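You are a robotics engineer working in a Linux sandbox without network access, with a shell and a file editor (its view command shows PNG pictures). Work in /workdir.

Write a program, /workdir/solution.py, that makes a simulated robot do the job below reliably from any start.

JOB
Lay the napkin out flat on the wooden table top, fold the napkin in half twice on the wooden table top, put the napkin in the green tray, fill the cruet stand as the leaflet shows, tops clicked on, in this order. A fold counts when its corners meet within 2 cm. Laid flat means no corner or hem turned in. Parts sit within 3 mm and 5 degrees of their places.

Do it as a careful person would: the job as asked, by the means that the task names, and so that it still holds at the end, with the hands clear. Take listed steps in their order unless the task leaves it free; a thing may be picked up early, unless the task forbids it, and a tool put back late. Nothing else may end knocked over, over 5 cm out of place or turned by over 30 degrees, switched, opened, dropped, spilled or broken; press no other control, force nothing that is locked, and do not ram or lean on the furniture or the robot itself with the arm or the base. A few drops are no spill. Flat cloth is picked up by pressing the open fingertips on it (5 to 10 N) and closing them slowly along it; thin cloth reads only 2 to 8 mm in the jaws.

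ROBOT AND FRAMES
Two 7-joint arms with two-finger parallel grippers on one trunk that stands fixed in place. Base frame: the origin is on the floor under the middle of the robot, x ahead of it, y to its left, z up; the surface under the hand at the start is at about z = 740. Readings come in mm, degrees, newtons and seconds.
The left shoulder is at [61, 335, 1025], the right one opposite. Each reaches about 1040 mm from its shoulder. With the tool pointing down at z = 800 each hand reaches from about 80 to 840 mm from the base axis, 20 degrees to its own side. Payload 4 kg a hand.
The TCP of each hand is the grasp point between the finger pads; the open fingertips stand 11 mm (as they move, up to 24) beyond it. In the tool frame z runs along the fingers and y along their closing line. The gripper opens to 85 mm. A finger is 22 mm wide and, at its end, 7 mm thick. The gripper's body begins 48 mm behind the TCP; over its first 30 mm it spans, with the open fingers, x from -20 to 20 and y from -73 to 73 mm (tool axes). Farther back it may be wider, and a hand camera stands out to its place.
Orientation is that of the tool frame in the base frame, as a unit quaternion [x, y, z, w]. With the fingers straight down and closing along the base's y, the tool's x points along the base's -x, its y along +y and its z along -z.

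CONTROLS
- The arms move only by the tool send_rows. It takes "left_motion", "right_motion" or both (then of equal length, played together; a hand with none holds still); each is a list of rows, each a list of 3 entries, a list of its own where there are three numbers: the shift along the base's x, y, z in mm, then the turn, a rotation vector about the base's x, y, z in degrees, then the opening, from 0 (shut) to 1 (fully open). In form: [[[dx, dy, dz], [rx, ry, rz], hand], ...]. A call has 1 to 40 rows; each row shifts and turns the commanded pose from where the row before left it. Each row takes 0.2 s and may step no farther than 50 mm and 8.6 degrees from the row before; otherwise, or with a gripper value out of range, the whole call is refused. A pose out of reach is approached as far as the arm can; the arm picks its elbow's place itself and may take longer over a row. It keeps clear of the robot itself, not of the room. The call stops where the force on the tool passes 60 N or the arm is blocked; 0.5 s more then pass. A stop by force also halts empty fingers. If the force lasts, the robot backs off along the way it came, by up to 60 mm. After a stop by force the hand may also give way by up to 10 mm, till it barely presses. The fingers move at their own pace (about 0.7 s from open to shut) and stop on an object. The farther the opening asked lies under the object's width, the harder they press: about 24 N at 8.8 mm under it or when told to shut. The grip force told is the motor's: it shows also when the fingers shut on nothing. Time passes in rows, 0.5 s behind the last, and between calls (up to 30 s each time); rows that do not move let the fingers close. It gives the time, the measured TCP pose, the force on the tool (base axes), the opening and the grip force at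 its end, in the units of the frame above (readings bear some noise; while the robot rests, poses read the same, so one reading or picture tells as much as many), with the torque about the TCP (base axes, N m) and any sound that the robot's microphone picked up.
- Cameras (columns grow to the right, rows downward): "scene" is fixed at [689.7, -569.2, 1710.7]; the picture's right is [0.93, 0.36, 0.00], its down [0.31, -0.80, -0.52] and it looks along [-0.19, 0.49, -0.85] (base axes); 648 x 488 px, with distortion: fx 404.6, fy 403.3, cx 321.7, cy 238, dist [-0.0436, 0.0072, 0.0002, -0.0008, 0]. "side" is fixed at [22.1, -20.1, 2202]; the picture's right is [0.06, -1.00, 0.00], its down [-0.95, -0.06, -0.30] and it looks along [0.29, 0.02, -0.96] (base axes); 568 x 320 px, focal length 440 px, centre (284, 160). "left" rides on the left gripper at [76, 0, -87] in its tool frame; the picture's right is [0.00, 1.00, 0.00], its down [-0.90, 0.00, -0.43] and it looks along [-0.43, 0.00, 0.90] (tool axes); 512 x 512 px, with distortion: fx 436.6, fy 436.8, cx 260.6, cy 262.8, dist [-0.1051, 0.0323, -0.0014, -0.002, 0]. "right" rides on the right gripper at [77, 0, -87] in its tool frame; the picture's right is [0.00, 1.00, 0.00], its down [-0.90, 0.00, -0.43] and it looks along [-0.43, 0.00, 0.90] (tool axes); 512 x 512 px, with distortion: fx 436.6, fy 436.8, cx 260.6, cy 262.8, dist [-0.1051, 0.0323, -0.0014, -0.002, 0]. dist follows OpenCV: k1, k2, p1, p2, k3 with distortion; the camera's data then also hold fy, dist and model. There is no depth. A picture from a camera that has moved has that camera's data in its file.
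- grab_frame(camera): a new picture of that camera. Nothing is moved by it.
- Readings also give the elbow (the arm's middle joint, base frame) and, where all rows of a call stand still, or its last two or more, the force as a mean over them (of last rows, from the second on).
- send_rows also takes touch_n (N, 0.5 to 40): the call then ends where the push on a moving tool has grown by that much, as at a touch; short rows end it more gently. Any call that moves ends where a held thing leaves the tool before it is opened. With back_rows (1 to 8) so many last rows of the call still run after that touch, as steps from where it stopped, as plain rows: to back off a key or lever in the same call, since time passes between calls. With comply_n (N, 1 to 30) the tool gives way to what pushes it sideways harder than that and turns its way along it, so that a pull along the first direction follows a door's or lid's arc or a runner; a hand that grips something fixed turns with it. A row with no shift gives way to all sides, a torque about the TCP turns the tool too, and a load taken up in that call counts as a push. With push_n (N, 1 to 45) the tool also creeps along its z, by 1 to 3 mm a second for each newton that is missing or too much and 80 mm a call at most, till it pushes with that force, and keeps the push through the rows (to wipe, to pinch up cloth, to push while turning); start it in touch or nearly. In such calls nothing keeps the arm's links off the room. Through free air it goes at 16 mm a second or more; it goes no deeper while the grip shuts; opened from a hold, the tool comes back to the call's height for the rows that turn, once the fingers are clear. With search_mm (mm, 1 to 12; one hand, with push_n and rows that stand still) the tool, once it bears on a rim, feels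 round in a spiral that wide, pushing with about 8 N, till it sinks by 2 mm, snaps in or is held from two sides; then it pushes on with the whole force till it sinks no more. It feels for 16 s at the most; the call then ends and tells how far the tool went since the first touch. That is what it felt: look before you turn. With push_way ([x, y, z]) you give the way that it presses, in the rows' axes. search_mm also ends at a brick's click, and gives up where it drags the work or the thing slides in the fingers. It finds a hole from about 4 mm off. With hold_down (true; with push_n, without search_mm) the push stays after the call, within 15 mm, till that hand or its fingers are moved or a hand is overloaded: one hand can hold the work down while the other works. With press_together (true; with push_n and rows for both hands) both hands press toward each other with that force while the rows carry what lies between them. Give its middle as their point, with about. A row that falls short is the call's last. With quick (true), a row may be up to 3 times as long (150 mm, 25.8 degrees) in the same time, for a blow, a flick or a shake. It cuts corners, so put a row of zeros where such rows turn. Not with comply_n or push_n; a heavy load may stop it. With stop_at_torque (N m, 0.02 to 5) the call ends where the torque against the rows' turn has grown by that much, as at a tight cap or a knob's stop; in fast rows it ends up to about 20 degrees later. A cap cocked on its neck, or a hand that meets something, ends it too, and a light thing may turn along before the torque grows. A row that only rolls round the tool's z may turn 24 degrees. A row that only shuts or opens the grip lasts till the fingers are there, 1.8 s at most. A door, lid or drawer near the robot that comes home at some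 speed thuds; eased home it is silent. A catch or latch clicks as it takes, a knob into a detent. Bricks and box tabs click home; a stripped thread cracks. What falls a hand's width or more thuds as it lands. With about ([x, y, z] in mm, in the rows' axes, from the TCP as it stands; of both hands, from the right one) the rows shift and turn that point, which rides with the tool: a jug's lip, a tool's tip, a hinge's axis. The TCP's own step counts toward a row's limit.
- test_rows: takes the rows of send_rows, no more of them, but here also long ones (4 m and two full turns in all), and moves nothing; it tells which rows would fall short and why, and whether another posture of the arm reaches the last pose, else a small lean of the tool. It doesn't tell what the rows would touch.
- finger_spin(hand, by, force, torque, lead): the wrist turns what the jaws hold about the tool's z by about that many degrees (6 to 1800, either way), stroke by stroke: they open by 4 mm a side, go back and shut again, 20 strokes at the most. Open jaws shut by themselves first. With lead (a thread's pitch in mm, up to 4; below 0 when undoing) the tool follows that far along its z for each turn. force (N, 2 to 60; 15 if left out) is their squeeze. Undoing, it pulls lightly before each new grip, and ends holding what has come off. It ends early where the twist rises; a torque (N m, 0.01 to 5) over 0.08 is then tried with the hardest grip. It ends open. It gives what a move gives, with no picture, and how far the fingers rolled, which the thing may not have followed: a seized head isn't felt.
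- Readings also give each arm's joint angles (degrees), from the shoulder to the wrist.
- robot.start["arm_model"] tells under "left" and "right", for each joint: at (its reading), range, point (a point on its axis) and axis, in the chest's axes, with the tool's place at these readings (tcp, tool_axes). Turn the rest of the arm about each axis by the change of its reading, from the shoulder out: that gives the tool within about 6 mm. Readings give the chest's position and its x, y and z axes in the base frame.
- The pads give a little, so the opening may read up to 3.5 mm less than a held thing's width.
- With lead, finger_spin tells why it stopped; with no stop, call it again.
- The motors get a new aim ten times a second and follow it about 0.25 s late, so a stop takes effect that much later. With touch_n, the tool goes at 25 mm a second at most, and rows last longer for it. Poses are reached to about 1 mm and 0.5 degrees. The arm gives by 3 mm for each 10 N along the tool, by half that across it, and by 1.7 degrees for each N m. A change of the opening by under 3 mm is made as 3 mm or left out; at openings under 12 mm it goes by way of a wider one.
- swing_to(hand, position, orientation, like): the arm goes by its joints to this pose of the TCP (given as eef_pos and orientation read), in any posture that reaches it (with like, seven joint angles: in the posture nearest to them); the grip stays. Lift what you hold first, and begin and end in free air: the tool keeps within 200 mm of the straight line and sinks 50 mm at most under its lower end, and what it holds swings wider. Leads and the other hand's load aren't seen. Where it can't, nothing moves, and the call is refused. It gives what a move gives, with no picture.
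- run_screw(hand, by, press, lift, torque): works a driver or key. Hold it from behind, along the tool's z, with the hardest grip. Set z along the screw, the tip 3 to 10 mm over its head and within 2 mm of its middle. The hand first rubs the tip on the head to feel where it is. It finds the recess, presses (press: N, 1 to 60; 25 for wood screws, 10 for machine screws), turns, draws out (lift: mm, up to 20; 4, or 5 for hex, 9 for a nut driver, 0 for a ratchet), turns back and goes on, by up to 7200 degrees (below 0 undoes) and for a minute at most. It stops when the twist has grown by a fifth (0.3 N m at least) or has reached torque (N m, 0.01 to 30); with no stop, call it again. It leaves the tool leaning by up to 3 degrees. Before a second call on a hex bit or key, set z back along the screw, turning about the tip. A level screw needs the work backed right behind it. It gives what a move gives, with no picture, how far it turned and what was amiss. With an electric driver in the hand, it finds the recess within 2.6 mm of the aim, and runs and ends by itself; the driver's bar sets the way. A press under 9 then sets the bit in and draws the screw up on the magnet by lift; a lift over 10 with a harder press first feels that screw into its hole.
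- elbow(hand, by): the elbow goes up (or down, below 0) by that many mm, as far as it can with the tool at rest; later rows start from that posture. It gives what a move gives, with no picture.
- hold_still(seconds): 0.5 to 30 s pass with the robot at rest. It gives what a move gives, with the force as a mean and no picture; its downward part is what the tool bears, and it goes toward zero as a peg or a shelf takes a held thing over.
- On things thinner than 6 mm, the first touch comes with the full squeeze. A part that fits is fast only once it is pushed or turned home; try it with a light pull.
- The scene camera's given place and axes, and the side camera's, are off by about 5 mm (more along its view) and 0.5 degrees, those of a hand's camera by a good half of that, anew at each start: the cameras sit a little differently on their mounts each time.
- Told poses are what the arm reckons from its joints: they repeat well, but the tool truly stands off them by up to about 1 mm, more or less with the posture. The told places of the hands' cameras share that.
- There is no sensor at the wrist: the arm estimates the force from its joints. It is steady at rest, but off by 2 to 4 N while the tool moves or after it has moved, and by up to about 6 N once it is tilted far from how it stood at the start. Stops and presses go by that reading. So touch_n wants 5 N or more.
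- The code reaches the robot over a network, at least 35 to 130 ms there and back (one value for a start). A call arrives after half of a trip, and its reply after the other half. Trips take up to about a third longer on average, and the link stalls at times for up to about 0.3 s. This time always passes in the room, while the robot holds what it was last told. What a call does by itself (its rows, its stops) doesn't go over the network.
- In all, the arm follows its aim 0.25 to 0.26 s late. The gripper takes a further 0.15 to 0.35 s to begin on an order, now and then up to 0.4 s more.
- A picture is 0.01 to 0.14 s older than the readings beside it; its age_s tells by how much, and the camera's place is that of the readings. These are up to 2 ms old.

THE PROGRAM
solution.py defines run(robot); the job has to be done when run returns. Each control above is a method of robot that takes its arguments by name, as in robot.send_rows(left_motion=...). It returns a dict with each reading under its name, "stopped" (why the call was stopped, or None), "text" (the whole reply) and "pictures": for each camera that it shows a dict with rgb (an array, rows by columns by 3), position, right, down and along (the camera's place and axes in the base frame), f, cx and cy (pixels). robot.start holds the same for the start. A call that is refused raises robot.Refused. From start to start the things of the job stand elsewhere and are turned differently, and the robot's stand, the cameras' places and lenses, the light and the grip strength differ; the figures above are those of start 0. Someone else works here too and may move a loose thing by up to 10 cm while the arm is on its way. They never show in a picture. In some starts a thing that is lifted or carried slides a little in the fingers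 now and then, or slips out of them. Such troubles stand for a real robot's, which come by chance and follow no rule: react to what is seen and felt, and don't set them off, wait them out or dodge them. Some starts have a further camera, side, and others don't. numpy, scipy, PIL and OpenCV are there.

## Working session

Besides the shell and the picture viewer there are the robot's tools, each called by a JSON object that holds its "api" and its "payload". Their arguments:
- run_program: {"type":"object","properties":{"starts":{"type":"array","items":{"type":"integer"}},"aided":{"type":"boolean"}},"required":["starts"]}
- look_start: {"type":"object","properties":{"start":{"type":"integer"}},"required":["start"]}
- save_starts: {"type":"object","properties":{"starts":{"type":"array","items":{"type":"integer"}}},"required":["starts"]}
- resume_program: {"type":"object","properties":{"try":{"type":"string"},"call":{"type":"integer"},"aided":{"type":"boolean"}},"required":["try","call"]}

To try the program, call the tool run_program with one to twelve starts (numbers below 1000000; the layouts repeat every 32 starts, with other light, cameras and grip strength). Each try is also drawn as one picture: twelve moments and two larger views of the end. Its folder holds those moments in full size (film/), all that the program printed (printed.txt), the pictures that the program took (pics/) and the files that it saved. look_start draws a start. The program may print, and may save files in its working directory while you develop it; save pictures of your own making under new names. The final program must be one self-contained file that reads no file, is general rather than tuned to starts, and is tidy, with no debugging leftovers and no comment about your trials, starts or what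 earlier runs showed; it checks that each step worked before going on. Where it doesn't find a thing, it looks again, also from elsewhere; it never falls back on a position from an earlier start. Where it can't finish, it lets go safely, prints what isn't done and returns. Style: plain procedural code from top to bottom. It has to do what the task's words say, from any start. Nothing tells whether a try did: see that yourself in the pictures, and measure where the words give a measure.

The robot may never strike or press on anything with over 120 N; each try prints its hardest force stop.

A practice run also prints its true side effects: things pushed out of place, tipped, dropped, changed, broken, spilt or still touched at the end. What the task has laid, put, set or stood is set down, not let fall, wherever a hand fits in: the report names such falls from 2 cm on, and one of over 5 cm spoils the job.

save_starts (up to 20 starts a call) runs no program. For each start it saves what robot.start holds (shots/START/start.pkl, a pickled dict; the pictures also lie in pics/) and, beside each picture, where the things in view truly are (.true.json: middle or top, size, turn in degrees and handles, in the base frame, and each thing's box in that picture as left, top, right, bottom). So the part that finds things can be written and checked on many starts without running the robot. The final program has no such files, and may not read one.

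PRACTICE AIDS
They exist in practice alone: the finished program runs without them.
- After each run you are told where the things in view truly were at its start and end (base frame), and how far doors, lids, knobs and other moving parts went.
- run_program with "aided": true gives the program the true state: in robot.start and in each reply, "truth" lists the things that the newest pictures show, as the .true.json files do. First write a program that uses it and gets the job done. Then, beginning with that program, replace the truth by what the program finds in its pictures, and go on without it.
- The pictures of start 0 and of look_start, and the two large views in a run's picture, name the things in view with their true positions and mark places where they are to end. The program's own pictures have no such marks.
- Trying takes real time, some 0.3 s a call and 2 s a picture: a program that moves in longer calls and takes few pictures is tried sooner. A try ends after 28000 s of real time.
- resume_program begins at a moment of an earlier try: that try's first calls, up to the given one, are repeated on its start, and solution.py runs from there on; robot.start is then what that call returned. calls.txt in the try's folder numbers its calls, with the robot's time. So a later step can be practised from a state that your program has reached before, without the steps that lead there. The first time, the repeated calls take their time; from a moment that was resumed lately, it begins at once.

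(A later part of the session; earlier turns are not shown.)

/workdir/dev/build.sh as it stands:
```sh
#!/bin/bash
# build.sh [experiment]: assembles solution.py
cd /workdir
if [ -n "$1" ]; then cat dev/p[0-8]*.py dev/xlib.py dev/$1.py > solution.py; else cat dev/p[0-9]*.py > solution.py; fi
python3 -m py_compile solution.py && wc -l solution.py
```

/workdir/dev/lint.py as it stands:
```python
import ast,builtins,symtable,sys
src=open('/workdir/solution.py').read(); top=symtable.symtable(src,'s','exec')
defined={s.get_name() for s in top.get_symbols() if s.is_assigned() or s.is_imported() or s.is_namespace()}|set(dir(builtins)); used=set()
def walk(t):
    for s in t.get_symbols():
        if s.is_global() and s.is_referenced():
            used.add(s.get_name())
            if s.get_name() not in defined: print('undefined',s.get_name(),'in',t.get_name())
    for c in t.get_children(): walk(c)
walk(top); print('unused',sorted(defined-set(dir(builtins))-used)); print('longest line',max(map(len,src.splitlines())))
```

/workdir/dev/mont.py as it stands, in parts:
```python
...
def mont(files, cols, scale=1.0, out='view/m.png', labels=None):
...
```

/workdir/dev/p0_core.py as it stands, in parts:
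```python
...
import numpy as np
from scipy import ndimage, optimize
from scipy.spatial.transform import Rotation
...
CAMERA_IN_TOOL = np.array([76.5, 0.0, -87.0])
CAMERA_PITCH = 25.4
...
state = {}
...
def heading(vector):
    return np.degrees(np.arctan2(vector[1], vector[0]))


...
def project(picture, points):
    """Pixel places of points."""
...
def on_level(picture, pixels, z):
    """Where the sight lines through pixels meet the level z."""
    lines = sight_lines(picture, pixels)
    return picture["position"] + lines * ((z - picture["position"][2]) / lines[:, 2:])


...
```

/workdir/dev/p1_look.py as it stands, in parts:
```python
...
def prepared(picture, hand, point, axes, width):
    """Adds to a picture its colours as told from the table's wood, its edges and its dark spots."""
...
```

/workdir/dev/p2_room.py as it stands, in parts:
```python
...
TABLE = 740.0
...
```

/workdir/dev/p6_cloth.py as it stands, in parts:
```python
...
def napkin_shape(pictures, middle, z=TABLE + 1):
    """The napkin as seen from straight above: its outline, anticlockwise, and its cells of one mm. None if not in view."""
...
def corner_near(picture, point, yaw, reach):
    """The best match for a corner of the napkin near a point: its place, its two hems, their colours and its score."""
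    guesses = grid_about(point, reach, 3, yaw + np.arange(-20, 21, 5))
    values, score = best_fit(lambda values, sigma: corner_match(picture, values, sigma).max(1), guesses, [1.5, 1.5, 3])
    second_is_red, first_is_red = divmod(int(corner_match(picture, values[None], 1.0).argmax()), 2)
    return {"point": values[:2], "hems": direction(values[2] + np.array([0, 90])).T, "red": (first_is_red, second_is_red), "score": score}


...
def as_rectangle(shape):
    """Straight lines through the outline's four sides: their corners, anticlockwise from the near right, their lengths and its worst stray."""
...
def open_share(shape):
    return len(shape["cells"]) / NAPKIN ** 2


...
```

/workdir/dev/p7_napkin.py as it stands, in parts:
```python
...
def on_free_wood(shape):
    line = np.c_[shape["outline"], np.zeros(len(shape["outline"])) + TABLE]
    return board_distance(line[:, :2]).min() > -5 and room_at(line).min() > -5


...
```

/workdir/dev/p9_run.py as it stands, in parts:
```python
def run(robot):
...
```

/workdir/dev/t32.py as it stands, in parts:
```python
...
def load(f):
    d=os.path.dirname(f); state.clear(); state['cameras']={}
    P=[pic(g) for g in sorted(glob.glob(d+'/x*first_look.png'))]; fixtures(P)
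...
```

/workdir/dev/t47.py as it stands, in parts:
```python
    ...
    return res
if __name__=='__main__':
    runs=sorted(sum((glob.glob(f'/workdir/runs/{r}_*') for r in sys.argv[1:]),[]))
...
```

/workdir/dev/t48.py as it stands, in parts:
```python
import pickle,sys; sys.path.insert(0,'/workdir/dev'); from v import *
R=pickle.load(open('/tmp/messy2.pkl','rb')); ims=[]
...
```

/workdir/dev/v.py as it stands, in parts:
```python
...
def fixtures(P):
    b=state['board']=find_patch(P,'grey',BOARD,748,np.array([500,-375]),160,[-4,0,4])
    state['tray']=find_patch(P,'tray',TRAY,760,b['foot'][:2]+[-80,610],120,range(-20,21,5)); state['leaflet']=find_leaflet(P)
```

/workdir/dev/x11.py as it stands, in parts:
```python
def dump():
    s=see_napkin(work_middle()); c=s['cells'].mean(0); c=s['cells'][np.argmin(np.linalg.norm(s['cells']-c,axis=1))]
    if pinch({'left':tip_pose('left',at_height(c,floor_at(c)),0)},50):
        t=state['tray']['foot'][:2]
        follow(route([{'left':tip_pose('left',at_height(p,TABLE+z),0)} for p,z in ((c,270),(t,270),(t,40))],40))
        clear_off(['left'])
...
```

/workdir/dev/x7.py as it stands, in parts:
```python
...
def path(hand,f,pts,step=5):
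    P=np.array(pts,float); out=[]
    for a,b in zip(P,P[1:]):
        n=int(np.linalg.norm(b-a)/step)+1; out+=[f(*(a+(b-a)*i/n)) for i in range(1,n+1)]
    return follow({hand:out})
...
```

```bash
cd /workdir && sed -i 's/from scipy import ndimage, optimize/from scipy import ndimage/' dev/p0_core.py && grep -n "optimize" dev/p*.py; sed -n 1,55p dev/xlib.py | cut -c1-200 | grep -n "class Spy" -A26; dev/build.sh; python3 dev/lint.py; mkdir -p dev/old/0822 && cp dev/p*.py solution.py dev/old/0822/
```

```text
9:class Spy:
10-    def __init__(s,robot): s.r=robot; s.start=robot.start; s.Refused=robot.Refused
11-    def __getattr__(s,name):
12-        def call(**k):
13-            r=getattr(s.r,name)(**k); X['calls']+=1
14-            if 'right_eef_pos' in r: print(X['calls'],name,r['clock'],*(f"{h[0]} {np.round(r[h+'_eef_pos'])} {np.round(r[h+'_joint angles'])}" for h in HANDS),file=JL,flush=True)
15-            if name=='grab_frame':
16-                X['n']+=1; h=k['camera']; p=r['pictures'][h]; f=f"x{X['n']:03d}_{X['tag']}"; X['file']=f
17-                cv2.imwrite(f+'.png',p['rgb'][:,:,::-1]); d={a:(v.tolist() if hasattr(v,'tolist') else v) for a,v in p.items() if a!='rgb'}
18-                if h in HANDS: d.update(hand=h,tcp=position(h).tolist(),axes=orientation(h).tolist(),opening=opening(h))
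19-                d['truth']=X['last']=r.get('truth') or []; json.dump(d,open(f+'.json','w'))
20-            elif name=='send_rows':
21-                hs=[h for h in HANDS if h+'_motion' in k]; o={a:v for a,v in k.items() if 'motion' not in a}
22-                extra=[l for l in r['text'].split('\n') if l.startswith(('heard','the right tool','the left tool')) or 'short' in l]
23-                if o or r['stopped'] or extra or X.get('all') or (len(k[hs[0]+'_motion'])==1 and not any(k[hs[0]+'_motion'][0][0])):
24-                    log(f"    c{X['calls']} t{r['clock']:.0f}",*(f"{h[0]}{np.array(r[h+'_eef_pos'])} F{np.array(r[h+'_contact_force']).round()} o{r[h+'_opening']}" for h in hs),o or '',(r['stopped'] o
25-            elif name=='test_rows' and 'fall short' in r['text']: log('    test:',r['text'][:170].replace('\n',' ').replace('(1 is at the shoulder)',''),reading([h for h in HANDS if h+'_motion' in k][
26-            elif name=='elbow': log('    elbow',reading(k['hand'],'joint angles').round(),'->',np.round(r[k['hand']+'_joint angles']))
27-            return r
28-        return call
29-def true_of(name):
30-    return [t for t in X.get('last',[]) if t['name']=={'pourer':'pourer','top':'shaker top'}.get(KINDS.get(name),{'stand':'cruet stand'}.get(name,name))]
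31-def short(a):
32-    if isinstance(a,dict): return a.get('name','{}')
33-    if isinstance(a,(float,np.floating)): return f'{a:.0f}'
34-    return a if isinstance(a,(str,int,bool)) else ''
35-def trace(name,after=None):
2242 solution.py
unused ['run']
longest line 149
```

{"api": "run_program", "payload": {"starts": [640,641,642,643,644,645,646,647,648,649,651,669], "aided": false}}

```text
start 640: the program ran to its end; ended at 1938 s after 1184 calls; force stops 0; side effects: none; picture: runs/085_start640/film.png
truly, at the start (base frame, mm): napkin middle [419.0, 5.0, 757.0], its own corners [[390.0, 35.0, 741.0], [473.0, 78.0, 761.0], [559.0, 19.0, 741.0], [340.0, -84.0, 747.0]], 32% lying open; wooden table top top [635.0, -135.0, 740.0], turned -90.0 degrees; napkin tray top [421.0, 302.0, 745.0], turned -91.0 degrees; cruet stand middle [383.0, -164.0, 761.0], turned 135.0 degrees; oil cruet middle [570.0, -203.0, 802.0], turned -18.0 degrees; vinegar cruet middle [731.0, -324.0, 762.0], turned 91.0 degrees; cheese shaker middle [594.0, -105.0, 776.0], turned -71.0 degrees; chili shaker middle [527.0, -275.0, 784.0], turned -90.0 degrees; pourer middle [403.0, -418.0, 750.0], turned -135.0 degrees; pourer middle [420.0, -472.0, 753.0], turned -115.0 degrees; shaker top middle [510.0, -357.0, 756.0], turned -90.0 degrees; shaker top middle [528.0, -486.0, 748.0], turned 5.0 degrees; white serving board middle [475.0, -275.0, 744.0], turned -90.0 degrees; green tray middle [421.0, 302.0, 751.0], turned -91.0 degrees; cruet leaflet middle [796.0, -44.0, 873.0], turned -90.0 degrees
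truly, at the end (base frame, mm): napkin middle [468.0, 19.0, 742.0], its own corners [[317.0, 187.0, 741.0], [324.0, -115.0, 744.0], [620.0, -144.0, 741.0], [623.0, 165.0, 741.0]], 96% lying open; wooden table top top [635.0, -135.0, 740.0], turned -90.0 degrees; napkin tray top [419.0, 315.0, 745.0], turned -92.0 degrees; cruet stand middle [356.0, -588.0, 753.0], turned 135.0 degrees; oil cruet middle [355.0, -540.0, 799.0], turned -57.0 degrees; vinegar cruet middle [405.0, -588.0, 799.0], turned -86.0 degrees; cheese shaker middle [310.0, -589.0, 781.0], turned -71.0 degrees; chili shaker middle [358.0, -637.0, 781.0], turned -180.0 degrees; pourer middle [355.0, -540.0, 861.0], turned 79.0 degrees; pourer middle [406.0, -588.0, 862.0], turned 38.0 degrees; shaker top middle [310.0, -589.0, 814.0], turned 179.0 degrees; shaker top middle [357.0, -637.0, 815.0], turned -71.0 degrees; green tray middle [419.0, 315.0, 751.0], turned -92.0 degrees; white serving board middle [474.0, -285.0, 744.0], turned -90.0 degrees
Not done: the napkin (the napkin could not be laid flat)

start 641: the program ran to its end; ended at 1822 s after 1118 calls; force stops 0; side effects: none; picture: runs/085_start641/film.png
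truly, at the start (base frame, mm): napkin middle [406.0, -82.0, 756.0], its own corners [[376.0, -41.0, 740.0], [430.0, 13.0, 749.0], [500.0, -48.0, 758.0], [328.0, -193.0, 741.0]], 30% lying open; wooden table top top [585.0, -185.0, 740.0], turned -90.0 degrees; napkin tray top [325.0, 255.0, 745.0], turned -80.0 degrees; cruet stand middle [368.0, -278.0, 761.0], turned 176.0 degrees; oil cruet middle [488.0, -160.0, 794.0], turned 160.0 degrees; vinegar cruet middle [542.0, -353.0, 802.0], turned 6.0 degrees; cheese shaker middle [498.0, -258.0, 784.0], turned 101.0 degrees; chili shaker middle [477.0, -325.0, 784.0], turned -90.0 degrees; pourer middle [355.0, -493.0, 753.0], turned 142.0 degrees; pourer middle [343.0, -533.0, 753.0], turned 161.0 degrees; shaker top middle [447.0, -532.0, 748.0], turned 138.0 degrees; shaker top middle [612.0, -402.0, 752.0], turned 152.0 degrees; white serving board middle [425.0, -325.0, 744.0], turned -90.0 degrees; cruet leaflet middle [753.0, -129.0, 873.0], turned -83.0 degrees; green tray middle [325.0, 255.0, 751.0], turned -80.0 degrees
truly, at the end (base frame, mm): napkin middle [302.0, -3.0, 747.0], its own corners [[319.0, 94.0, 741.0], [180.0, 43.0, 749.0], [244.0, -193.0, 741.0], [457.0, -48.0, 741.0]], 66% lying open; wooden table top top [585.0, -185.0, 740.0], turned -90.0 degrees; napkin tray top [325.0, 255.0, 745.0], turned -80.0 degrees; cruet stand middle [381.0, -659.0, 753.0], turned 176.0 degrees; oil cruet middle [350.0, -623.0, 799.0], turned 130.0 degrees; vinegar cruet middle [418.0, -629.0, 799.0], turned -39.0 degrees; cheese shaker middle [346.0, -691.0, 781.0], turned 139.0 degrees; chili shaker middle [411.0, -695.0, 781.0], turned -134.0 degrees; pourer middle [350.0, -623.0, 861.0], turned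 -116.0 degrees; pourer middle [418.0, -629.0, 861.0], turned 57.0 degrees; shaker top middle [411.0, -695.0, 814.0], turned 123.0 degrees; shaker top middle [346.0, -691.0, 814.0], turned 108.0 degrees; white serving board middle [425.0, -326.0, 744.0], turned -90.0 degrees; green tray middle [325.0, 255.0, 751.0], turned -80.0 degrees
Not done: the napkin (the napkin could not be laid flat)

start 642: the program ran to its end; ended at 808 s after 548 calls; force stops 0; side effects: none; picture: runs/085_start642/film.png
truly, at the start (base frame, mm): napkin middle [413.0, -123.0, 754.0], its own corners [[389.0, -79.0, 741.0], [451.0, -65.0, 788.0], [554.0, -161.0, 741.0], [339.0, -196.0, 741.0]], 35% lying open; wooden table top top [585.0, -285.0, 740.0], turned -90.0 degrees; napkin tray top [331.0, 219.0, 745.0], turned -90.0 degrees; cruet stand middle [308.0, -381.0, 761.0], turned 28.0 degrees; oil cruet middle [475.0, -260.0, 794.0], turned 125.0 degrees; vinegar cruet middle [566.0, -471.0, 802.0], turned -141.0 degrees; cheese shaker middle [482.0, -365.0, 784.0], turned 81.0 degrees; chili shaker middle [475.0, -497.0, 784.0], turned 147.0 degrees; pourer middle [262.0, -571.0, 753.0], turned -100.0 degrees; pourer middle [379.0, -608.0, 753.0], turned 142.0 degrees; shaker top middle [454.0, -619.0, 748.0], turned 133.0 degrees; shaker top middle [585.0, -613.0, 748.0], turned -24.0 degrees; green tray middle [331.0, 219.0, 751.0], turned -90.0 degrees
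truly, at the end (base frame, mm): napkin middle [335.0, 215.0, 748.0], its own corners [[404.0, 138.0, 749.0], [402.0, 135.0, 749.0], [406.0, 135.0, 748.0], [390.0, 152.0, 746.0]], 25% lying open; wooden table top top [585.0, -285.0, 740.0], turned -90.0 degrees; napkin tray top [331.0, 219.0, 745.0], turned -90.0 degrees; cruet stand middle [308.0, -714.0, 753.0], turned 28.0 degrees; oil cruet middle [323.0, -668.0, 799.0], turned 80.0 degrees; vinegar cruet middle [354.0, -727.0, 799.0], turned 174.0 degrees; cheese shaker middle [263.0, -699.0, 781.0], turned 66.0 degrees; chili shaker middle [293.0, -759.0, 781.0], turned 58.0 degrees; pourer middle [354.0, -727.0, 861.0], turned -23.0 degrees; pourer middle [323.0, -668.0, 861.0], turned 19.0 degrees; shaker top middle [293.0, -758.0, 815.0], turned 58.0 degrees; shaker top middle [263.0, -699.0, 815.0], turned -98.0 degrees; white serving board middle [425.0, -425.0, 744.0], turned -90.0 degrees; green tray middle [331.0, 219.0, 751.0], turned -90.0 degrees; cruet leaflet middle [756.0, -263.0, 873.0], turned -93.0 degrees; yellow t-shirt middle [555.0, 629.0, 742.0], its own corners (two of the hem, then the upper outer ends) [[721.0, 861.0, 742.0], [388.0, 861.0, 742.0], [302.0, 514.0, 743.0], [807.0, 514.0, 743.0]], the middle of its top edge [555.0, 426.0, 742.0], 100% lying open

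start 643: the program ran to its end; ended at 788 s after 522 calls; force stops 0; side effects: none; picture: runs/085_start643/film.png
truly, at the start (base frame, mm): napkin middle [454.0, -95.0, 756.0], its own corners [[414.0, -71.0, 740.0], [464.0, -16.0, 741.0], [616.0, -64.0, 742.0], [394.0, -199.0, 741.0]], 34% lying open; wooden table top top [585.0, -235.0, 740.0], turned -90.0 degrees; napkin tray top [356.0, 223.0, 745.0], turned -94.0 degrees; cruet stand middle [308.0, -298.0, 761.0], turned 88.0 degrees; oil cruet middle [578.0, -226.0, 794.0], turned -173.0 degrees; vinegar cruet middle [469.0, -390.0, 802.0], turned -11.0 degrees; cheese shaker middle [480.0, -210.0, 776.0], turned 92.0 degrees; chili shaker middle [667.0, -467.0, 776.0], turned 38.0 degrees; pourer middle [373.0, -429.0, 761.0], turned -103.0 degrees; pourer middle [335.0, -539.0, 753.0], turned -107.0 degrees; shaker top middle [453.0, -556.0, 748.0], turned 115.0 degrees; shaker top middle [542.0, -434.0, 756.0], turned 83.0 degrees; white serving board middle [425.0, -375.0, 744.0], turned -90.0 degrees; cruet leaflet middle [739.0, -142.0, 873.0], turned -84.0 degrees; green tray middle [356.0, 223.0, 751.0], turned -94.0 degrees
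truly, at the end (base frame, mm): napkin middle [356.0, 227.0, 748.0], its own corners [[419.0, 144.0, 747.0], [423.0, 141.0, 746.0], [420.0, 149.0, 749.0], [416.0, 143.0, 747.0]], 25% lying open; wooden table top top [585.0, -235.0, 740.0], turned -90.0 degrees; napkin tray top [356.0, 223.0, 745.0], turned -94.0 degrees; cruet stand middle [301.0, -675.0, 753.0], turned 84.0 degrees; oil cruet middle [339.0, -645.0, 799.0], turned 138.0 degrees; vinegar cruet middle [332.0, -713.0, 799.0], turned -59.0 degrees; cheese shaker middle [270.0, -636.0, 781.0], turned 51.0 degrees; chili shaker middle [265.0, -705.0, 781.0], turned 8.0 degrees; pourer middle [339.0, -645.0, 861.0], turned 14.0 degrees; pourer middle [333.0, -713.0, 862.0], turned -171.0 degrees; shaker top middle [269.0, -636.0, 815.0], turned 99.0 degrees; shaker top middle [265.0, -705.0, 815.0], turned 40.0 degrees; white serving board middle [425.0, -375.0, 744.0], turned -90.0 degrees; green tray middle [356.0, 223.0, 751.0], turned -94.0 degrees; yellow t-shirt middle [555.0, 679.0, 742.0], its own corners (two of the hem, then the upper outer ends) [[722.0, 910.0, 742.0], [389.0, 910.0, 742.0], [303.0, 564.0, 743.0], [807.0, 564.0, 743.0]], the middle of its top edge [555.0, 476.0, 742.0], 100% lying open; cruet leaflet middle [739.0, -142.0, 873.0], turned -84.0 degrees

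start 644: the program ran to its end; ended at 819 s after 509 calls; force stops 0; side effects: none; picture: runs/085_start644/film.png
truly, at the start (base frame, mm): napkin middle [461.0, 6.0, 759.0], its own corners [[442.0, 42.0, 741.0], [492.0, 87.0, 749.0], [534.0, 57.0, 752.0], [380.0, -91.0, 741.0]], 28% lying open; wooden table top top [585.0, -135.0, 740.0], turned -90.0 degrees; napkin tray top [374.0, 308.0, 745.0], turned -91.0 degrees; cruet stand middle [350.0, -235.0, 761.0], turned -90.0 degrees; oil cruet middle [543.0, -231.0, 802.0], turned -113.0 degrees; vinegar cruet middle [464.0, -435.0, 794.0], turned -96.0 degrees; cheese shaker middle [564.0, -88.0, 763.0], turned -172.0 degrees; chili shaker middle [588.0, -306.0, 784.0], turned -71.0 degrees; pourer middle [407.0, -402.0, 753.0], turned 77.0 degrees; pourer middle [324.0, -417.0, 753.0], turned 16.0 degrees; shaker top middle [460.0, -357.0, 756.0], turned -90.0 degrees; shaker top middle [534.0, -418.0, 748.0], turned -119.0 degrees; white serving board middle [425.0, -275.0, 744.0], turned -90.0 degrees; green tray middle [374.0, 308.0, 751.0], turned -91.0 degrees
truly, at the end (base frame, mm): napkin middle [381.0, 311.0, 748.0], its own corners [[454.0, 235.0, 746.0], [456.0, 237.0, 746.0], [450.0, 240.0, 748.0], [450.0, 235.0, 747.0]], 25% lying open; wooden table top top [585.0, -135.0, 740.0], turned -90.0 degrees; napkin tray top [374.0, 308.0, 745.0], turned -91.0 degrees; cruet stand middle [377.0, -542.0, 753.0], turned -90.0 degrees; oil cruet middle [412.0, -508.0, 799.0], turned -157.0 degrees; vinegar cruet middle [411.0, -576.0, 799.0], turned -125.0 degrees; cheese shaker middle [343.0, -507.0, 781.0], turned -141.0 degrees; chili shaker middle [344.0, -577.0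, 781.0], turned -116.0 degrees; pourer middle [411.0, -576.0, 862.0], turned -43.0 degrees; pourer middle [412.0, -508.0, 861.0], turned -163.0 degrees; shaker top middle [343.0, -508.0, 815.0], turned -135.0 degrees; shaker top middle [344.0, -576.0, 815.0], turned -88.0 degrees; green tray middle [374.0, 308.0, 751.0], turned -91.0 degrees; white serving board middle [425.0, -275.0, 744.0], turned -90.0 degrees

start 645: the program ran to its end; ended at 1895 s after 1125 calls; force stops 0; side effects: none; picture: runs/085_start645/film.png
truly, at the start (base frame, mm): napkin middle [451.0, -32.0, 756.0], its own corners [[417.0, 0.0, 741.0], [484.0, 47.0, 741.0], [613.0, -37.0, 741.0], [382.0, -131.0, 741.0]], 37% lying open; wooden table top top [635.0, -185.0, 740.0], turned -90.0 degrees; napkin tray top [379.0, 282.0, 745.0], turned -93.0 degrees; cruet stand middle [365.0, -217.0, 761.0], turned -118.0 degrees; oil cruet middle [599.0, -292.0, 802.0], turned -167.0 degrees; vinegar cruet middle [745.0, -431.0, 794.0], turned 124.0 degrees; cheese shaker middle [586.0, -149.0, 776.0], turned 121.0 degrees; chili shaker middle [550.0, -526.0, 776.0], turned -70.0 degrees; pourer middle [488.0, -487.0, 753.0], turned 5.0 degrees; pourer middle [460.0, -543.0, 753.0], turned 3.0 degrees; shaker top middle [497.0, -386.0, 756.0], turned -114.0 degrees; shaker top middle [587.0, -377.0, 756.0], turned -100.0 degrees; white serving board middle [475.0, -325.0, 744.0], turned -90.0 degrees; green tray middle [379.0, 282.0, 751.0], turned -93.0 degrees; cruet leaflet middle [784.0, -156.0, 873.0], turned -87.0 degrees
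truly, at the end (base frame, mm): napkin middle [475.0, -15.0, 741.0], its own corners [[318.0, 142.0, 741.0], [625.0, 141.0, 741.0], [635.0, -173.0, 743.0], [336.0, -159.0, 741.0]], 98% lying open; wooden table top top [635.0, -185.0, 740.0], turned -90.0 degrees; napkin tray top [379.0, 282.0, 745.0], turned -93.0 degrees; cruet stand middle [360.0, -630.0, 753.0], turned -119.0 degrees; oil cruet middle [348.0, -584.0, 799.0], turned 148.0 degrees; vinegar cruet middle [406.0, -615.0, 799.0], turned 122.0 degrees; cheese shaker middle [316.0, -643.0, 781.0], turned 67.0 degrees; chili shaker middle [373.0, -676.0, 781.0], turned -127.0 degrees; pourer middle [406.0, -615.0, 861.0], turned 66.0 degrees; pourer middle [348.0, -584.0, 861.0], turned 92.0 degrees; shaker top middle [373.0, -676.0, 815.0], turned 167.0 degrees; shaker top middle [316.0, -643.0, 814.0], turned -176.0 degrees; white serving board middle [475.0, -325.0, 744.0], turned -90.0 degrees; green tray middle [379.0, 282.0, 751.0], turned -93.0 degrees
Not done: the napkin (the napkin could not be laid flat)

start 646: the program ran to its end; ended at 595 s after 434 calls; force stops 0; side effects: none; picture: runs/085_start646/film.png
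truly, at the start (base frame, mm): napkin middle [417.0, -41.0, 755.0], its own corners [[385.0, -12.0, 741.0], [435.0, 42.0, 748.0], [576.0, -48.0, 741.0], [338.0, -134.0, 741.0]], 35% lying open; wooden table top top [635.0, -235.0, 740.0], turned -90.0 degrees; napkin tray top [388.0, 253.0, 745.0], turned -79.0 degrees; cruet stand middle [350.0, -249.0, 760.0], turned -54.0 degrees; oil cruet middle [610.0, -295.0, 802.0], turned -90.0 degrees; vinegar cruet middle [535.0, -549.0, 794.0], turned -174.0 degrees; cheese shaker middle [575.0, -204.0, 776.0], turned 119.0 degrees; chili shaker middle [653.0, -544.0, 776.0], turned -101.0 degrees; pourer middle [439.0, -419.0, 761.0], turned -66.0 degrees; pourer middle [368.0, -563.0, 753.0], turned 47.0 degrees; shaker top middle [495.0, -444.0, 756.0], turned 77.0 degrees; shaker top middle [606.0, -408.0, 756.0], turned 47.0 degrees; white serving board middle [475.0, -375.0, 744.0], turned -90.0 degrees; green tray middle [388.0, 253.0, 751.0], turned -79.0 degrees
truly, at the end (base frame, mm): napkin middle [405.0, 258.0, 747.0], its own corners [[492.0, 201.0, 747.0], [492.0, 202.0, 746.0], [496.0, 206.0, 749.0], [497.0, 202.0, 747.0]], 26% lying open; wooden table top top [635.0, -235.0, 740.0], turned -90.0 degrees; napkin tray top [388.0, 253.0, 745.0], turned -79.0 degrees; cruet stand middle [455.0, -669.0, 753.0], turned -55.0 degrees; oil cruet middle [463.0, -623.0, 799.0], turned -120.0 degrees; vinegar cruet middle [502.0, -679.0, 799.0], turned 171.0 degrees; cheese shaker middle [408.0, -662.0, 781.0], turned 119.0 degrees; chili shaker middle [447.0, -717.0, 781.0], turned -98.0 degrees; pourer middle [463.0, -623.0, 861.0], turned 105.0 degrees; pourer middle [502.0, -679.0, 861.0], turned 16.0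 degrees; shaker top middle [408.0, -662.0, 814.0], turned 78.0 degrees; shaker top middle [447.0, -717.0, 814.0], turned 38.0 degrees; white serving board middle [475.0, -375.0, 744.0], turned -90.0 degrees; green tray middle [388.0, 253.0, 751.0], turned -79.0 degrees; yellow t-shirt middle [605.0, 679.0, 742.0], its own corners (two of the hem, then the upper outer ends) [[771.0, 911.0, 742.0], [438.0, 911.0, 742.0], [352.0, 564.0, 743.0], [857.0, 564.0, 743.0]], the middle of its top edge [605.0, 476.0, 742.0], 100% lying open

start 647: the program ran to its end; ended at 1238 s after 826 calls; force stops 1, the hardest at 79 N; side effects: cheese shaker broken; picture: runs/085_start647/film.png
truly, at the start (base frame, mm): napkin middle [595.0, -165.0, 755.0], its own corners [[556.0, -138.0, 741.0], [596.0, -72.0, 744.0], [733.0, -154.0, 741.0], [512.0, -263.0, 741.0]], 36% lying open; wooden table top top [735.0, -335.0, 740.0], turned -90.0 degrees; napkin tray top [493.0, 130.0, 745.0], turned -94.0 degrees; cruet stand middle [444.0, -418.0, 761.0], turned 35.0 degrees; oil cruet middle [724.0, -279.0, 794.0], turned -40.0 degrees; vinegar cruet middle [682.0, -619.0, 794.0], turned 0.0 degrees; cheese shaker middle [652.0, -395.0, 784.0], turned 177.0 degrees; chili shaker middle [627.0, -475.0, 784.0], turned -90.0 degrees; pourer middle [568.0, -707.0, 753.0], turned -178.0 degrees; pourer middle [492.0, -634.0, 753.0], turned -155.0 degrees; shaker top middle [610.0, -557.0, 756.0], turned -90.0 degrees; shaker top middle [824.0, -559.0, 748.0], turned -23.0 degrees; white serving board middle [575.0, -475.0, 744.0], turned -90.0 degrees; green tray middle [493.0, 130.0, 751.0], turned -94.0 degrees
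truly, at the end (base frame, mm): napkin middle [499.0, 154.0, 748.0], its own corners [[571.0, 92.0, 752.0], [567.0, 81.0, 752.0], [575.0, 78.0, 747.0], [576.0, 76.0, 746.0]], 27% lying open; wooden table top top [735.0, -335.0, 740.0], turned -90.0 degrees; napkin tray top [493.0, 150.0, 745.0], turned -92.0 degrees; cruet stand middle [489.0, -472.0, 761.0], turned 37.0 degrees; oil cruet middle [495.0, -425.0, 807.0], turned 113.0 degrees; vinegar cruet middle [536.0, -479.0, 807.0], turned 17.0 degrees; cheese shaker middle [-8431.0, 7918.0, -60000.0], turned -142.0 degrees; chili shaker middle [484.0, -521.0, 789.0], turned -76.0 degrees; pourer middle [536.0, -479.0, 869.0], turned -42.0 degrees; pourer middle [495.0, -425.0, 869.0], turned -96.0 degrees; shaker top middle [484.0, -521.0, 822.0], turned -111.0 degrees; shaker top middle [824.0, -559.0, 748.0], turned -23.0 degrees; white serving board middle [576.0, -475.0, 744.0], turned -90.0 degrees; green tray middle [493.0, 150.0, 751.0], turned -92.0 degrees; yellow t-shirt middle [705.0, 579.0, 742.0], its own corners (two of the hem, then the upper outer ends) [[871.0, 811.0, 742.0], [538.0, 811.0, 742.0], [452.0, 464.0, 743.0], [957.0, 464.0, 743.0]], the middle of its top edge [705.0, 376.0, 742.0], 100% lying open
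Not done: mounting the cheese shaker (not found: cheese shaker)
Not done: mounting the first top (its bottle is not in the stand)

start 648: the program ran to its end; ended at 2384 s after 1446 calls; force stops 0; side effects: none; picture: runs/085_start648/film.png
truly, at the start (base frame, mm): napkin middle [546.0, -46.0, 759.0], its own corners [[508.0, -17.0, 741.0], [540.0, 32.0, 758.0], [685.0, -20.0, 741.0], [489.0, -123.0, 741.0]], 29% lying open; wooden table top top [685.0, -185.0, 740.0], turned -90.0 degrees; napkin tray top [442.0, 267.0, 745.0], turned -95.0 degrees; cruet stand middle [450.0, -285.0, 761.0], turned -90.0 degrees; oil cruet middle [577.0, -160.0, 794.0], turned -118.0 degrees; vinegar cruet middle [640.0, -330.0, 802.0], turned 167.0 degrees; cheese shaker middle [611.0, -254.0, 784.0], turned -123.0 degrees; chili shaker middle [783.0, -349.0, 776.0], turned 75.0 degrees; pourer middle [381.0, -401.0, 761.0], turned 5.0 degrees; pourer middle [420.0, -418.0, 761.0], turned 98.0 degrees; shaker top middle [558.0, -343.0, 756.0], turned 95.0 degrees; shaker top middle [699.0, -451.0, 752.0], turned -119.0 degrees; green tray middle [442.0, 267.0, 751.0], turned -95.0 degrees; white serving board middle [525.0, -325.0, 744.0], turned -90.0 degrees; cruet leaflet middle [815.0, -85.0, 873.0], turned -90.0 degrees
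truly, at the end (base frame, mm): napkin middle [518.0, -24.0, 742.0], its own corners [[673.0, -175.0, 749.0], [394.0, -140.0, 742.0], [362.0, 128.0, 747.0], [661.0, 122.0, 742.0]], 97% lying open; wooden table top top [685.0, -185.0, 740.0], turned -90.0 degrees; napkin tray top [441.0, 275.0, 745.0], turned -93.0 degrees; cruet stand middle [452.0, -287.0, 761.0], turned -90.0 degrees; oil cruet middle [487.0, -254.0, 807.0], turned -80.0 degrees; vinegar cruet middle [487.0, -321.0, 807.0], turned -147.0 degrees; cheese shaker middle [417.0, -254.0, 789.0], turned -82.0 degrees; chili shaker middle [420.0, -320.0, 789.0], turned 149.0 degrees; pourer middle [487.0, -321.0, 869.0], turned -146.0 degrees; pourer middle [487.0, -254.0, 869.0], turned 84.0 degrees; shaker top middle [281.0, -317.0, 748.0], turned 134.0 degrees; shaker top middle [350.0, -302.0, 754.0], turned -97.0 degrees; white serving board middle [526.0, -325.0, 744.0], turned -90.0 degrees; green tray middle [441.0, 275.0, 751.0], turned -93.0 degrees
Not done: the napkin (the napkin could not be laid flat)
Not done: mounting the first top (not found: first top)
Not done: mounting the second top (not found: second top)

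start 649: the program ran to its end; ended at 2117 s after 1222 calls; force stops 0; side effects: chili top on the floor; picture: runs/085_start649/film.png
truly, at the start (base frame, mm): napkin middle [421.0, -14.0, 755.0], its own corners [[384.0, 25.0, 741.0], [436.0, 79.0, 745.0], [581.0, -14.0, 741.0], [332.0, -116.0, 741.0]], 38% lying open; wooden table top top [585.0, -185.0, 740.0], turned -90.0 degrees; napkin tray top [334.0, 277.0, 745.0], turned -86.0 degrees; cruet stand middle [316.0, -224.0, 761.0], turned 123.0 degrees; oil cruet middle [470.0, -253.0, 802.0], turned 178.0 degrees; vinegar cruet middle [676.0, -335.0, 762.0], turned -85.0 degrees; cheese shaker middle [497.0, -164.0, 776.0], turned 12.0 degrees; chili shaker middle [535.0, -362.0, 784.0], turned 172.0 degrees; pourer middle [429.0, -542.0, 753.0], turned 128.0 degrees; pourer middle [303.0, -400.0, 761.0], turned 20.0 degrees; shaker top middle [460.0, -407.0, 756.0], turned -90.0 degrees; shaker top middle [600.0, -511.0, 748.0], turned 31.0 degrees; white serving board middle [425.0, -325.0, 744.0], turned -90.0 degrees; cruet leaflet middle [740.0, -81.0, 873.0], turned -84.0 degrees; green tray middle [334.0, 277.0, 751.0], turned -86.0 degrees
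truly, at the end (base frame, mm): napkin middle [525.0, 1.0, 751.0], its own corners [[568.0, -134.0, 758.0], [421.0, -53.0, 741.0], [449.0, 43.0, 741.0], [480.0, 88.0, 741.0]], 32% lying open; wooden table top top [585.0, -185.0, 740.0], turned -90.0 degrees; napkin tray top [334.0, 277.0, 745.0], turned -86.0 degrees; cruet stand middle [322.0, -612.0, 753.0], turned 124.0 degrees; oil cruet middle [332.0, -564.0, 799.0], turned 135.0 degrees; vinegar cruet middle [371.0, -621.0, 799.0], turned 126.0 degrees; cheese shaker middle [275.0, -602.0, 781.0], turned 1.0 degrees; chili shaker middle [314.0, -659.0, 781.0], turned 158.0 degrees; pourer middle [332.0, -564.0, 861.0], turned 15.0 degrees; pourer middle [371.0, -621.0, 861.0], turned -174.0 degrees; shaker top middle [275.0, -602.0, 814.0], turned -91.0 degrees; shaker top middle [-433.0, -423.0, 8.0], turned 99.0 degrees; white serving board middle [425.0, -325.0, 744.0], turned -90.0 degrees; green tray middle [334.0, 277.0, 751.0], turned -86.0 degrees
Not done: the napkin (the napkin could not be laid flat)
Not done: mounting the second top (not found: second top)

start 651: the program ran to its end; ended at 646 s after 438 calls; force stops 0; side effects: none; picture: runs/085_start651/film.png
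truly, at the start (base frame, mm): napkin middle [485.0, 33.0, 755.0], its own corners [[453.0, 78.0, 740.0], [510.0, 122.0, 743.0], [641.0, 6.0, 741.0], [380.0, -35.0, 741.0]], 37% lying open; wooden table top top [635.0, -135.0, 740.0], turned -90.0 degrees; napkin tray top [394.0, 336.0, 745.0], turned -85.0 degrees; cruet stand middle [382.0, -205.0, 761.0], turned -158.0 degrees; oil cruet middle [597.0, -180.0, 802.0], turned -97.0 degrees; vinegar cruet middle [556.0, -484.0, 794.0], turned -48.0 degrees; cheese shaker middle [572.0, -105.0, 776.0], turned -112.0 degrees; chili shaker middle [686.0, -359.0, 776.0], turned -151.0 degrees; pourer middle [393.0, -444.0, 753.0], turned 23.0 degrees; pourer middle [429.0, -362.0, 761.0], turned 51.0 degrees; shaker top middle [508.0, -355.0, 756.0], turned -92.0 degrees; shaker top middle [511.0, -288.0, 756.0], turned 104.0 degrees; white serving board middle [476.0, -272.0, 744.0], turned -92.0 degrees; green tray middle [394.0, 336.0, 751.0], turned -85.0 degrees
truly, at the end (base frame, mm): napkin middle [406.0, 332.0, 748.0], its own corners [[485.0, 262.0, 748.0], [486.0, 261.0, 746.0], [478.0, 262.0, 750.0], [479.0, 258.0, 749.0]], 27% lying open; wooden table top top [635.0, -135.0, 740.0], turned -90.0 degrees; napkin tray top [394.0, 336.0, 745.0], turned -85.0 degrees; cruet stand middle [431.0, -568.0, 753.0], turned -159.0 degrees; oil cruet middle [452.0, -524.0, 799.0], turned -147.0 degrees; vinegar cruet middle [476.0, -588.0, 799.0], turned -63.0 degrees; cheese shaker middle [389.0, -548.0, 781.0], turned -127.0 degrees; chili shaker middle [412.0, -612.0, 781.0], turned -179.0 degrees; pourer middle [452.0, -524.0, 861.0], turned -157.0 degrees; pourer middle [476.0, -588.0, 861.0], turned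 169.0 degrees; shaker top middle [389.0, -548.0, 814.0], turned -77.0 degrees; shaker top middle [412.0, -612.0, 814.0], turned 73.0 degrees; green tray middle [394.0, 336.0, 751.0], turned -85.0 degrees; white serving board middle [476.0, -272.0, 744.0], turned -92.0 degrees

start 669: the program ran to its end; ended at 1827 s after 1088 calls; force stops 0; side effects: none; picture: runs/085_start669/film.png
truly, at the start (base frame, mm): napkin middle [423.0, -6.0, 755.0], its own corners [[396.0, 26.0, 741.0], [444.0, 76.0, 749.0], [541.0, 12.0, 743.0], [346.0, -89.0, 741.0]], 29% lying open; wooden table top top [585.0, -185.0, 740.0], turned -90.0 degrees; napkin tray top [321.0, 276.0, 745.0], turned -88.0 degrees; cruet stand middle [340.0, -231.0, 761.0], turned -27.0 degrees; oil cruet middle [467.0, -269.0, 802.0], turned -173.0 degrees; vinegar cruet middle [573.0, -413.0, 802.0], turned -1.0 degrees; cheese shaker middle [480.0, -146.0, 776.0], turned 153.0 degrees; chili shaker middle [662.0, -360.0, 776.0], turned -141.0 degrees; pourer middle [307.0, -485.0, 753.0], turned -2.0 degrees; pourer middle [375.0, -481.0, 753.0], turned 144.0 degrees; shaker top middle [450.0, -398.0, 756.0], turned 103.0 degrees; shaker top middle [465.0, -536.0, 748.0], turned 134.0 degrees; white serving board middle [425.0, -325.0, 744.0], turned -90.0 degrees; green tray middle [321.0, 276.0, 751.0], turned -88.0 degrees; cruet leaflet middle [747.0, -80.0, 873.0], turned -97.0 degrees
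truly, at the end (base frame, mm): napkin middle [441.0, -30.0, 743.0], its own corners [[587.0, 135.0, 741.0], [313.0, 80.0, 741.0], [288.0, -195.0, 741.0], [603.0, -179.0, 741.0]], 93% lying open; wooden table top top [585.0, -185.0, 740.0], turned -90.0 degrees; napkin tray top [321.0, 276.0, 745.0], turned -88.0 degrees; cruet stand middle [337.0, -607.0, 753.0], turned -27.0 degrees; oil cruet middle [323.0, -560.0, 799.0], turned 140.0 degrees; vinegar cruet middle [384.0, -592.0, 799.0], turned -31.0 degrees; cheese shaker middle [292.0, -621.0, 781.0], turned 78.0 degrees; chili shaker middle [354.0, -652.0, 781.0], turned 144.0 degrees; pourer middle [384.0, -592.0, 861.0], turned 79.0 degrees; pourer middle [323.0, -560.0, 862.0], turned 33.0 degrees; shaker top middle [292.0, -622.0, 815.0], turned 50.0 degrees; shaker top middle [354.0, -652.0, 814.0], turned 90.0 degrees; white serving board middle [425.0, -325.0, 744.0], turned -90.0 degrees; green tray middle [321.0, 276.0, 751.0], turned -88.0 degrees
Not done: the napkin (the napkin could not be laid flat)
```

```bash
cd /workdir; ls runs/085_start640 runs/085_start640/pics | head -20; for s in 640 641 642 643 644 645 646 647 648 649 651 669; do echo $s $(ls runs/085_start$s/pics/*.png | wc -l); done; cat runs/085_start640/pics/$(ls runs/085_start640/pics | grep json | sed -n 20p); grep -n "def prepared" -A32 dev/p1_look.py
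```

```text
runs/085_start640:
calls.txt
film
film.png
pics
printed.txt
solution.py

runs/085_start640/pics:
000_left.json
000_left.png
000_right.json
000_right.png
000_scene.json
000_scene.png
000_side.json
000_side.png
004_left.json
004_left.png
005_right.json
640 148
641 143
642 72
643 71
644 70
645 137
646 59
647 130
648 244
649 177
651 60
669 124
{"position": [723.1, -218.1, 1048.3], "right": [0.2576, -0.9662, 0.0021], "down": [-0.8728, -0.2317, 0.4297], "along": [-0.4147, -0.1124, -0.9029], "f": 436.6, "cx": 260.6, "cy": 262.8, "fy": 436.8, "dist": [-0.1051, 0.0323, -0.0014, -0.002, 0], "model": "radial", "age_s": 0.04}40:def prepared(picture, hand, point, axes, width):
41-    """Adds to a picture its colours as told from the table's wood, its edges and its dark spots."""
42-    picture = {key: np.array(value, float) if isinstance(value, list) else value for key, value in picture.items()}
43-    logs = np.log(blurred(picture["rgb"].astype(np.float32), 0.8) + 6)
44-    tint = logs[..., :2] - logs[..., 1:]
45-    picture.update(light=logs.mean(2), edges=edge_field(logs))
46-    if hand not in state["cameras"]:
47-        wood = np.linalg.norm(tint - WOOD_TINT, axis=2) < 0.3
48-        state["cameras"][hand] = {"wood": np.median(tint[wood], axis=0), "shift": mount_shift(picture, point, axes, width)}
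49-    picture["position"] = picture["position"] + axes @ state["cameras"][hand]["shift"]
50-    picture["tint"] = tint - state["cameras"][hand]["wood"]
51-    picture["clear"] = (~finger_mask(picture, point, axes, width)).astype(np.float32)
52-    return picture
53-
54-
55-def look(hand):
56-    picture = state["robot"].grab_frame(camera=hand)["pictures"][hand]
57-    return prepared(picture, hand, position(hand), orientation(hand), opening(hand))
58-
59-
60-def sample(layer, pixels):
61-    """A layer's values at pixel places; zero outside the picture."""
62-    flat = pixels.reshape(-1, 2).astype(np.float32)
63-    rows = np.resize(flat, (len(flat) // 1024 + 1, 1024, 2))
64-    values = cv2.remap(layer, rows, None, cv2.INTER_LINEAR)
65-    return values.reshape(-1, *layer.shape[2:])[:len(flat)].reshape(*pixels.shape[:-1], *layer.shape[2:])
66-
67-
68-def edge_match(picture, points, tangents, sigma):
69-    """How well the picture has edges that run along the tangents at the points."""
70-    pixels = project(picture, points)
71-    run = project(picture, points + tangents) - pixels
72-    angle = 2 * np.arctan2(run[..., 1], run[..., 0])
```

```bash
cd /workdir && cat > dev/u1.py <<'EOF'
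# story of an unaided run from its pictures
import sys,re,pickle; sys.path.insert(0,'/workdir/dev'); from v import *
from multiprocessing import Pool
def upic(f):
    c=raw(f); hand=f.split('_')[-1][:-4]; r,d,a=(np.array(c[k]) for k in('right','down','along'))
    s,co=np.sin(np.radians(CAMERA_PITCH)),np.cos(np.radians(CAMERA_PITCH)); axes=np.array([-co*d-s*a,r,-s*d+co*a]).T
    tcp=np.array(c['position'])-axes@CAMERA_IN_TOOL; p=prepared(c,hand,tcp,axes,85.); p['file']=f; p['hand']=hand; return p
def frames(run):
    F=sorted(f for f in glob.glob(f'/workdir/runs/{run}/pics/*.png') if '/000_' not in f); F.sort(key=lambda f:int(f.split('/')[-1].split('_')[0]))
    T=[(int(l.split()[0]),float(l.split()[1])) for l in open(f'/workdir/runs/{run}/calls.txt') if 'grab_frame' in l]
    return list(zip(F,T))
def start(run):
    state.clear(); state.update(cameras={},placed=[],random=np.random.default_rng(0)); F=frames(run); fixtures([upic(f) for f,_ in F[:2]]); return F
def plan(p,mid,h=200):
    o=np.arange(-h,h,1.0); P=np.stack(np.meshgrid(mid[0]-o,mid[1]-o,[741.],indexing='ij'),-1)[:,:,0]
    im=cv2.remap(p['rgb'][:,:,::-1].copy(),project(p,P).astype(np.float32),None,cv2.INTER_CUBIC)
    return np.clip(im*(150/np.percentile(im,85)),0,255).astype(np.uint8)
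def job(run):
    F=start(run); out=[]
    for i,(f,(c,t)) in enumerate(F[2:],2):
        j=json.load(open(f[:-4]+'.json'))
        if 'left' not in f or j['along'][2]>-0.97 or abs(j['position'][2]-1260)>25: continue
        p=upic(f); s=napkin_shape([p],on_level(p,[p['cx'],p['cy']],TABLE)[0][:2]+[68,0])
        if s is None: continue
        s['picture']=p; mid=(s['outline'].min(0)+s['outline'].max(0))/2; sh=open_share(s); tag=f'{sh:.3f}'; txt=''
        if sh>0.9:
            rough,sides,stray=as_rectangle(s)
            C=[corner_near(p,q,heading(a-q),9) for q,a in zip(rough,np.roll(rough,-1,axis=0))]; pts,reds=(np.array([k[key] for k in C]) for key in('point','red'))
            fit=all(reds[:,0]==np.roll(reds[:,1],-1)) and all(reds[:,0]!=np.roll(reds[:,0],2)); dent=max(cv2.pointPolygonTest(pts.astype(np.float32),q.tolist(),True) for q in s['outline'][::3])
            txt=f"f{int(fit)} c{min(k['score'] for k in C):.2f} d{dent:.0f} s{stray:.0f} h{np.linalg.norm(pts-np.roll(pts,1,axis=0),axis=1).min():.0f} w{int(on_free_wood(s))}"
        im=plan(p,mid); cv2.putText(im,txt,(3,392),0,0.75,(0,255,255),2); cv2.putText(im,f'{i} t{t:.0f} {tag}',(3,24),0,0.8,(0,255,255),2)
        out.append(dict(i=i,call=c,t=t,share=sh,txt=txt,im=im))
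    pickle.dump(out,open(f'/tmp/u_{run}.pkl','wb'))
    return run[-3:]+' '+' '.join(f"{o['t']:.0f}:{o['share']:.2f}" for o in out)
if __name__=='__main__':
    for l in Pool(2).imap(job,sys.argv[1:]): print(l,flush=True)
EOF
time python3 dev/u1.py 085_start{640,641,645,648,649,669,647,642,643,644,646,651}
```

```text
640 59:0.34 78:0.38 110:0.39 163:0.29 164:0.29 211:0.38 255:0.30 256:0.30 305:0.58 351:0.77 402:0.81 454:0.85 496:0.41 545:0.50 547:0.50 608:0.80 657:0.91 678:0.95 680:0.95 701:0.96 703:0.96 722:0.97 723:0.97 742:0.98 744:0.98 764:0.98 765:0.98 827:0.93 859:0.99 906:0.94 933:0.99 954:1.00 1000:0.91 1028:0.97 1051:0.98 1071:0.98 1097:0.97 1116:0.97 1163:0.94 1195:0.98 1214:0.98 1240:0.98 1265:0.98 1284:0.98 1333:0.96 1366:0.98 1386:0.98 1410:0.97 1434:0.97 1457:0.98 1502:0.95 1534:0.99 1560:0.98 1580:0.98 1606:0.98 1626:0.97
641 108:0.30 143:0.30 199:0.66 247:0.92 271:0.96 295:0.96 319:0.97 344:0.97 370:0.97 416:0.92 446:0.96 465:0.96 484:0.96 502:0.96 523:0.96 571:0.92 597:0.94 620:0.94 644:0.94 669:0.94 694:0.93 739:0.89 768:0.93 792:0.96 811:0.96 830:0.96 849:0.96 897:0.89 939:0.99 960:0.99 1047:0.27 1048:0.27 1049:0.27 1107:0.38 1148:0.60 1194:0.74 1236:0.39 1276:0.72 1333:0.73 1374:0.63 1416:0.63 1456:0.64 1498:0.66 1500:0.66
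645 41:0.36 74:0.36 127:0.88 183:0.92 229:0.87 248:0.88 269:0.89 293:0.89 314:0.89 334:0.87 358:0.87 416:0.96 451:0.99 472:1.00 522:0.96 553:1.00 602:0.98 625:1.00 689:0.97 691:0.97 714:1.00 716:1.00 772:0.94 773:0.94 795:0.97 796:0.97 817:0.97 819:0.97 870:0.87 903:0.83 925:0.84 969:0.86 990:0.87 1043:0.88 1076:0.85 1097:0.84 1120:0.85 1142:0.85 1190:0.83 1191:0.83 1215:0.84 1280:0.91 1314:0.99 1335:0.99 1388:0.91 1408:0.92 1456:0.97 1486:1.00 1538:0.97 1575:0.99 1598:1.00
648 60:0.27 72:0.28 130:0.91 150:0.94 201:0.43 203:0.43 252:0.38 254:0.38 299:0.33 301:0.33 344:0.27 395:0.45 445:0.93 463:0.94 482:0.96 507:0.98 508:0.97 529:0.99 530:0.99 618:0.25 624:0.25 639:0.26 668:0.17 703:0.32 757:0.29 804:0.35 851:0.56 853:0.55 911:0.88 958:0.39 1002:0.32 1003:0.32 1056:0.83 1077:0.89 1100:0.90 1121:0.90 1159:0.96 1184:0.98 1236:0.31 1237:0.32 1289:0.48 1290:0.48 1331:0.81 1388:0.87 1415:0.95 1458:0.83 1459:0.83 1506:0.95 1551:0.98
649 57:0.38 88:0.38 136:0.86 174:0.96 196:0.98 218:1.00 313:0.26 319:0.26 334:0.26 361:0.17 397:0.28 438:0.39 482:0.38 529:0.43 531:0.43 582:0.52 631:0.71 676:0.97 700:1.00 744:0.40 794:0.56 836:0.48 886:0.77 933:0.70 984:0.65 1028:0.64 1082:0.63 1127:0.68 1172:0.71 1217:0.73 1272:0.53 1313:0.36 1315:0.36 1364:0.38 1366:0.38 1413:0.31 1415:0.32 1461:0.35 1463:0.34 1515:0.31
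669 59:0.29 90:0.29 141:0.47 183:0.32 228:0.67 275:0.87 328:0.71 378:0.92 400:0.95 449:0.93 471:0.97 529:0.94 577:0.94 607:0.99 629:0.99 684:0.94 708:0.97 728:0.98 769:0.89 813:0.78 860:0.77 902:0.75 943:0.87 976:0.96 997:0.97 1017:0.98 1083:0.83 1127:0.87 1151:0.93 1172:0.96 1190:0.97 1255:0.90 1300:0.96 1327:0.98 1374:0.94 1405:0.98 1451:0.92 1474:0.98 1528:0.91 1553:0.94 1577:0.95
647 67:0.36 148:0.36 203:0.88 237:0.97 262:0.99 314:0.92 336:0.96 354:0.97 403:0.92 434:0.96 454:0.97 504:0.96 534:0.99 560:0.99 657:0.26 662:0.26 678:0.26 702:0.28
642 63:0.35 91:0.35 140:0.90 176:0.96 227:0.97 247:0.98 295:0.97 318:0.99 341:1.00 386:0.96 415:1.00 496:0.26 502:0.26 518:0.25
643 58:0.33 92:0.34 143:0.93 167:0.95 193:0.95 218:0.95 242:0.95 265:0.97 290:0.97 336:0.89 367:0.99 458:0.26 464:0.26 482:0.26
644 56:0.28 90:0.29 142:0.80 190:0.95 191:0.95 223:0.99 225:1.00 346:0.26
646 54:0.35 86:0.35 133:0.96 164:0.99 183:0.99 268:0.26 274:0.27 291:0.26
651 65:0.36 102:0.37 152:0.92 190:0.99 213:1.00 346:0.26
real	1m1.003s
user	1m44.116s
sys	0m12.744s
```

```bash
cd /workdir && cat > dev/u2.py <<'EOF'
import sys,pickle; sys.path.insert(0,'/workdir/dev'); from mont import mont
run,out,t0,t1,cols,sc=sys.argv[1],sys.argv[2],*map(float,sys.argv[3:7])
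O=[o for o in pickle.load(open(f'/tmp/u_{run}.pkl','rb')) if t0<=o['t']<=t1]; O=[o for o,n in zip(O,O[1:]+[None]) if not n or n['t']-o['t']>3]
mont([o['im'] for o in O],int(cols),sc,out,['']*len(O))
EOF
python3 dev/u2.py 085_start640 view/a.png 600 1700 7 0.55; python3 dev/u2.py 085_start645 view/b.png 100 1700 7 0.55; python3 dev/u2.py 085_start641 view/c.png 190 1700 7 0.55
```

```text
(no output)
```

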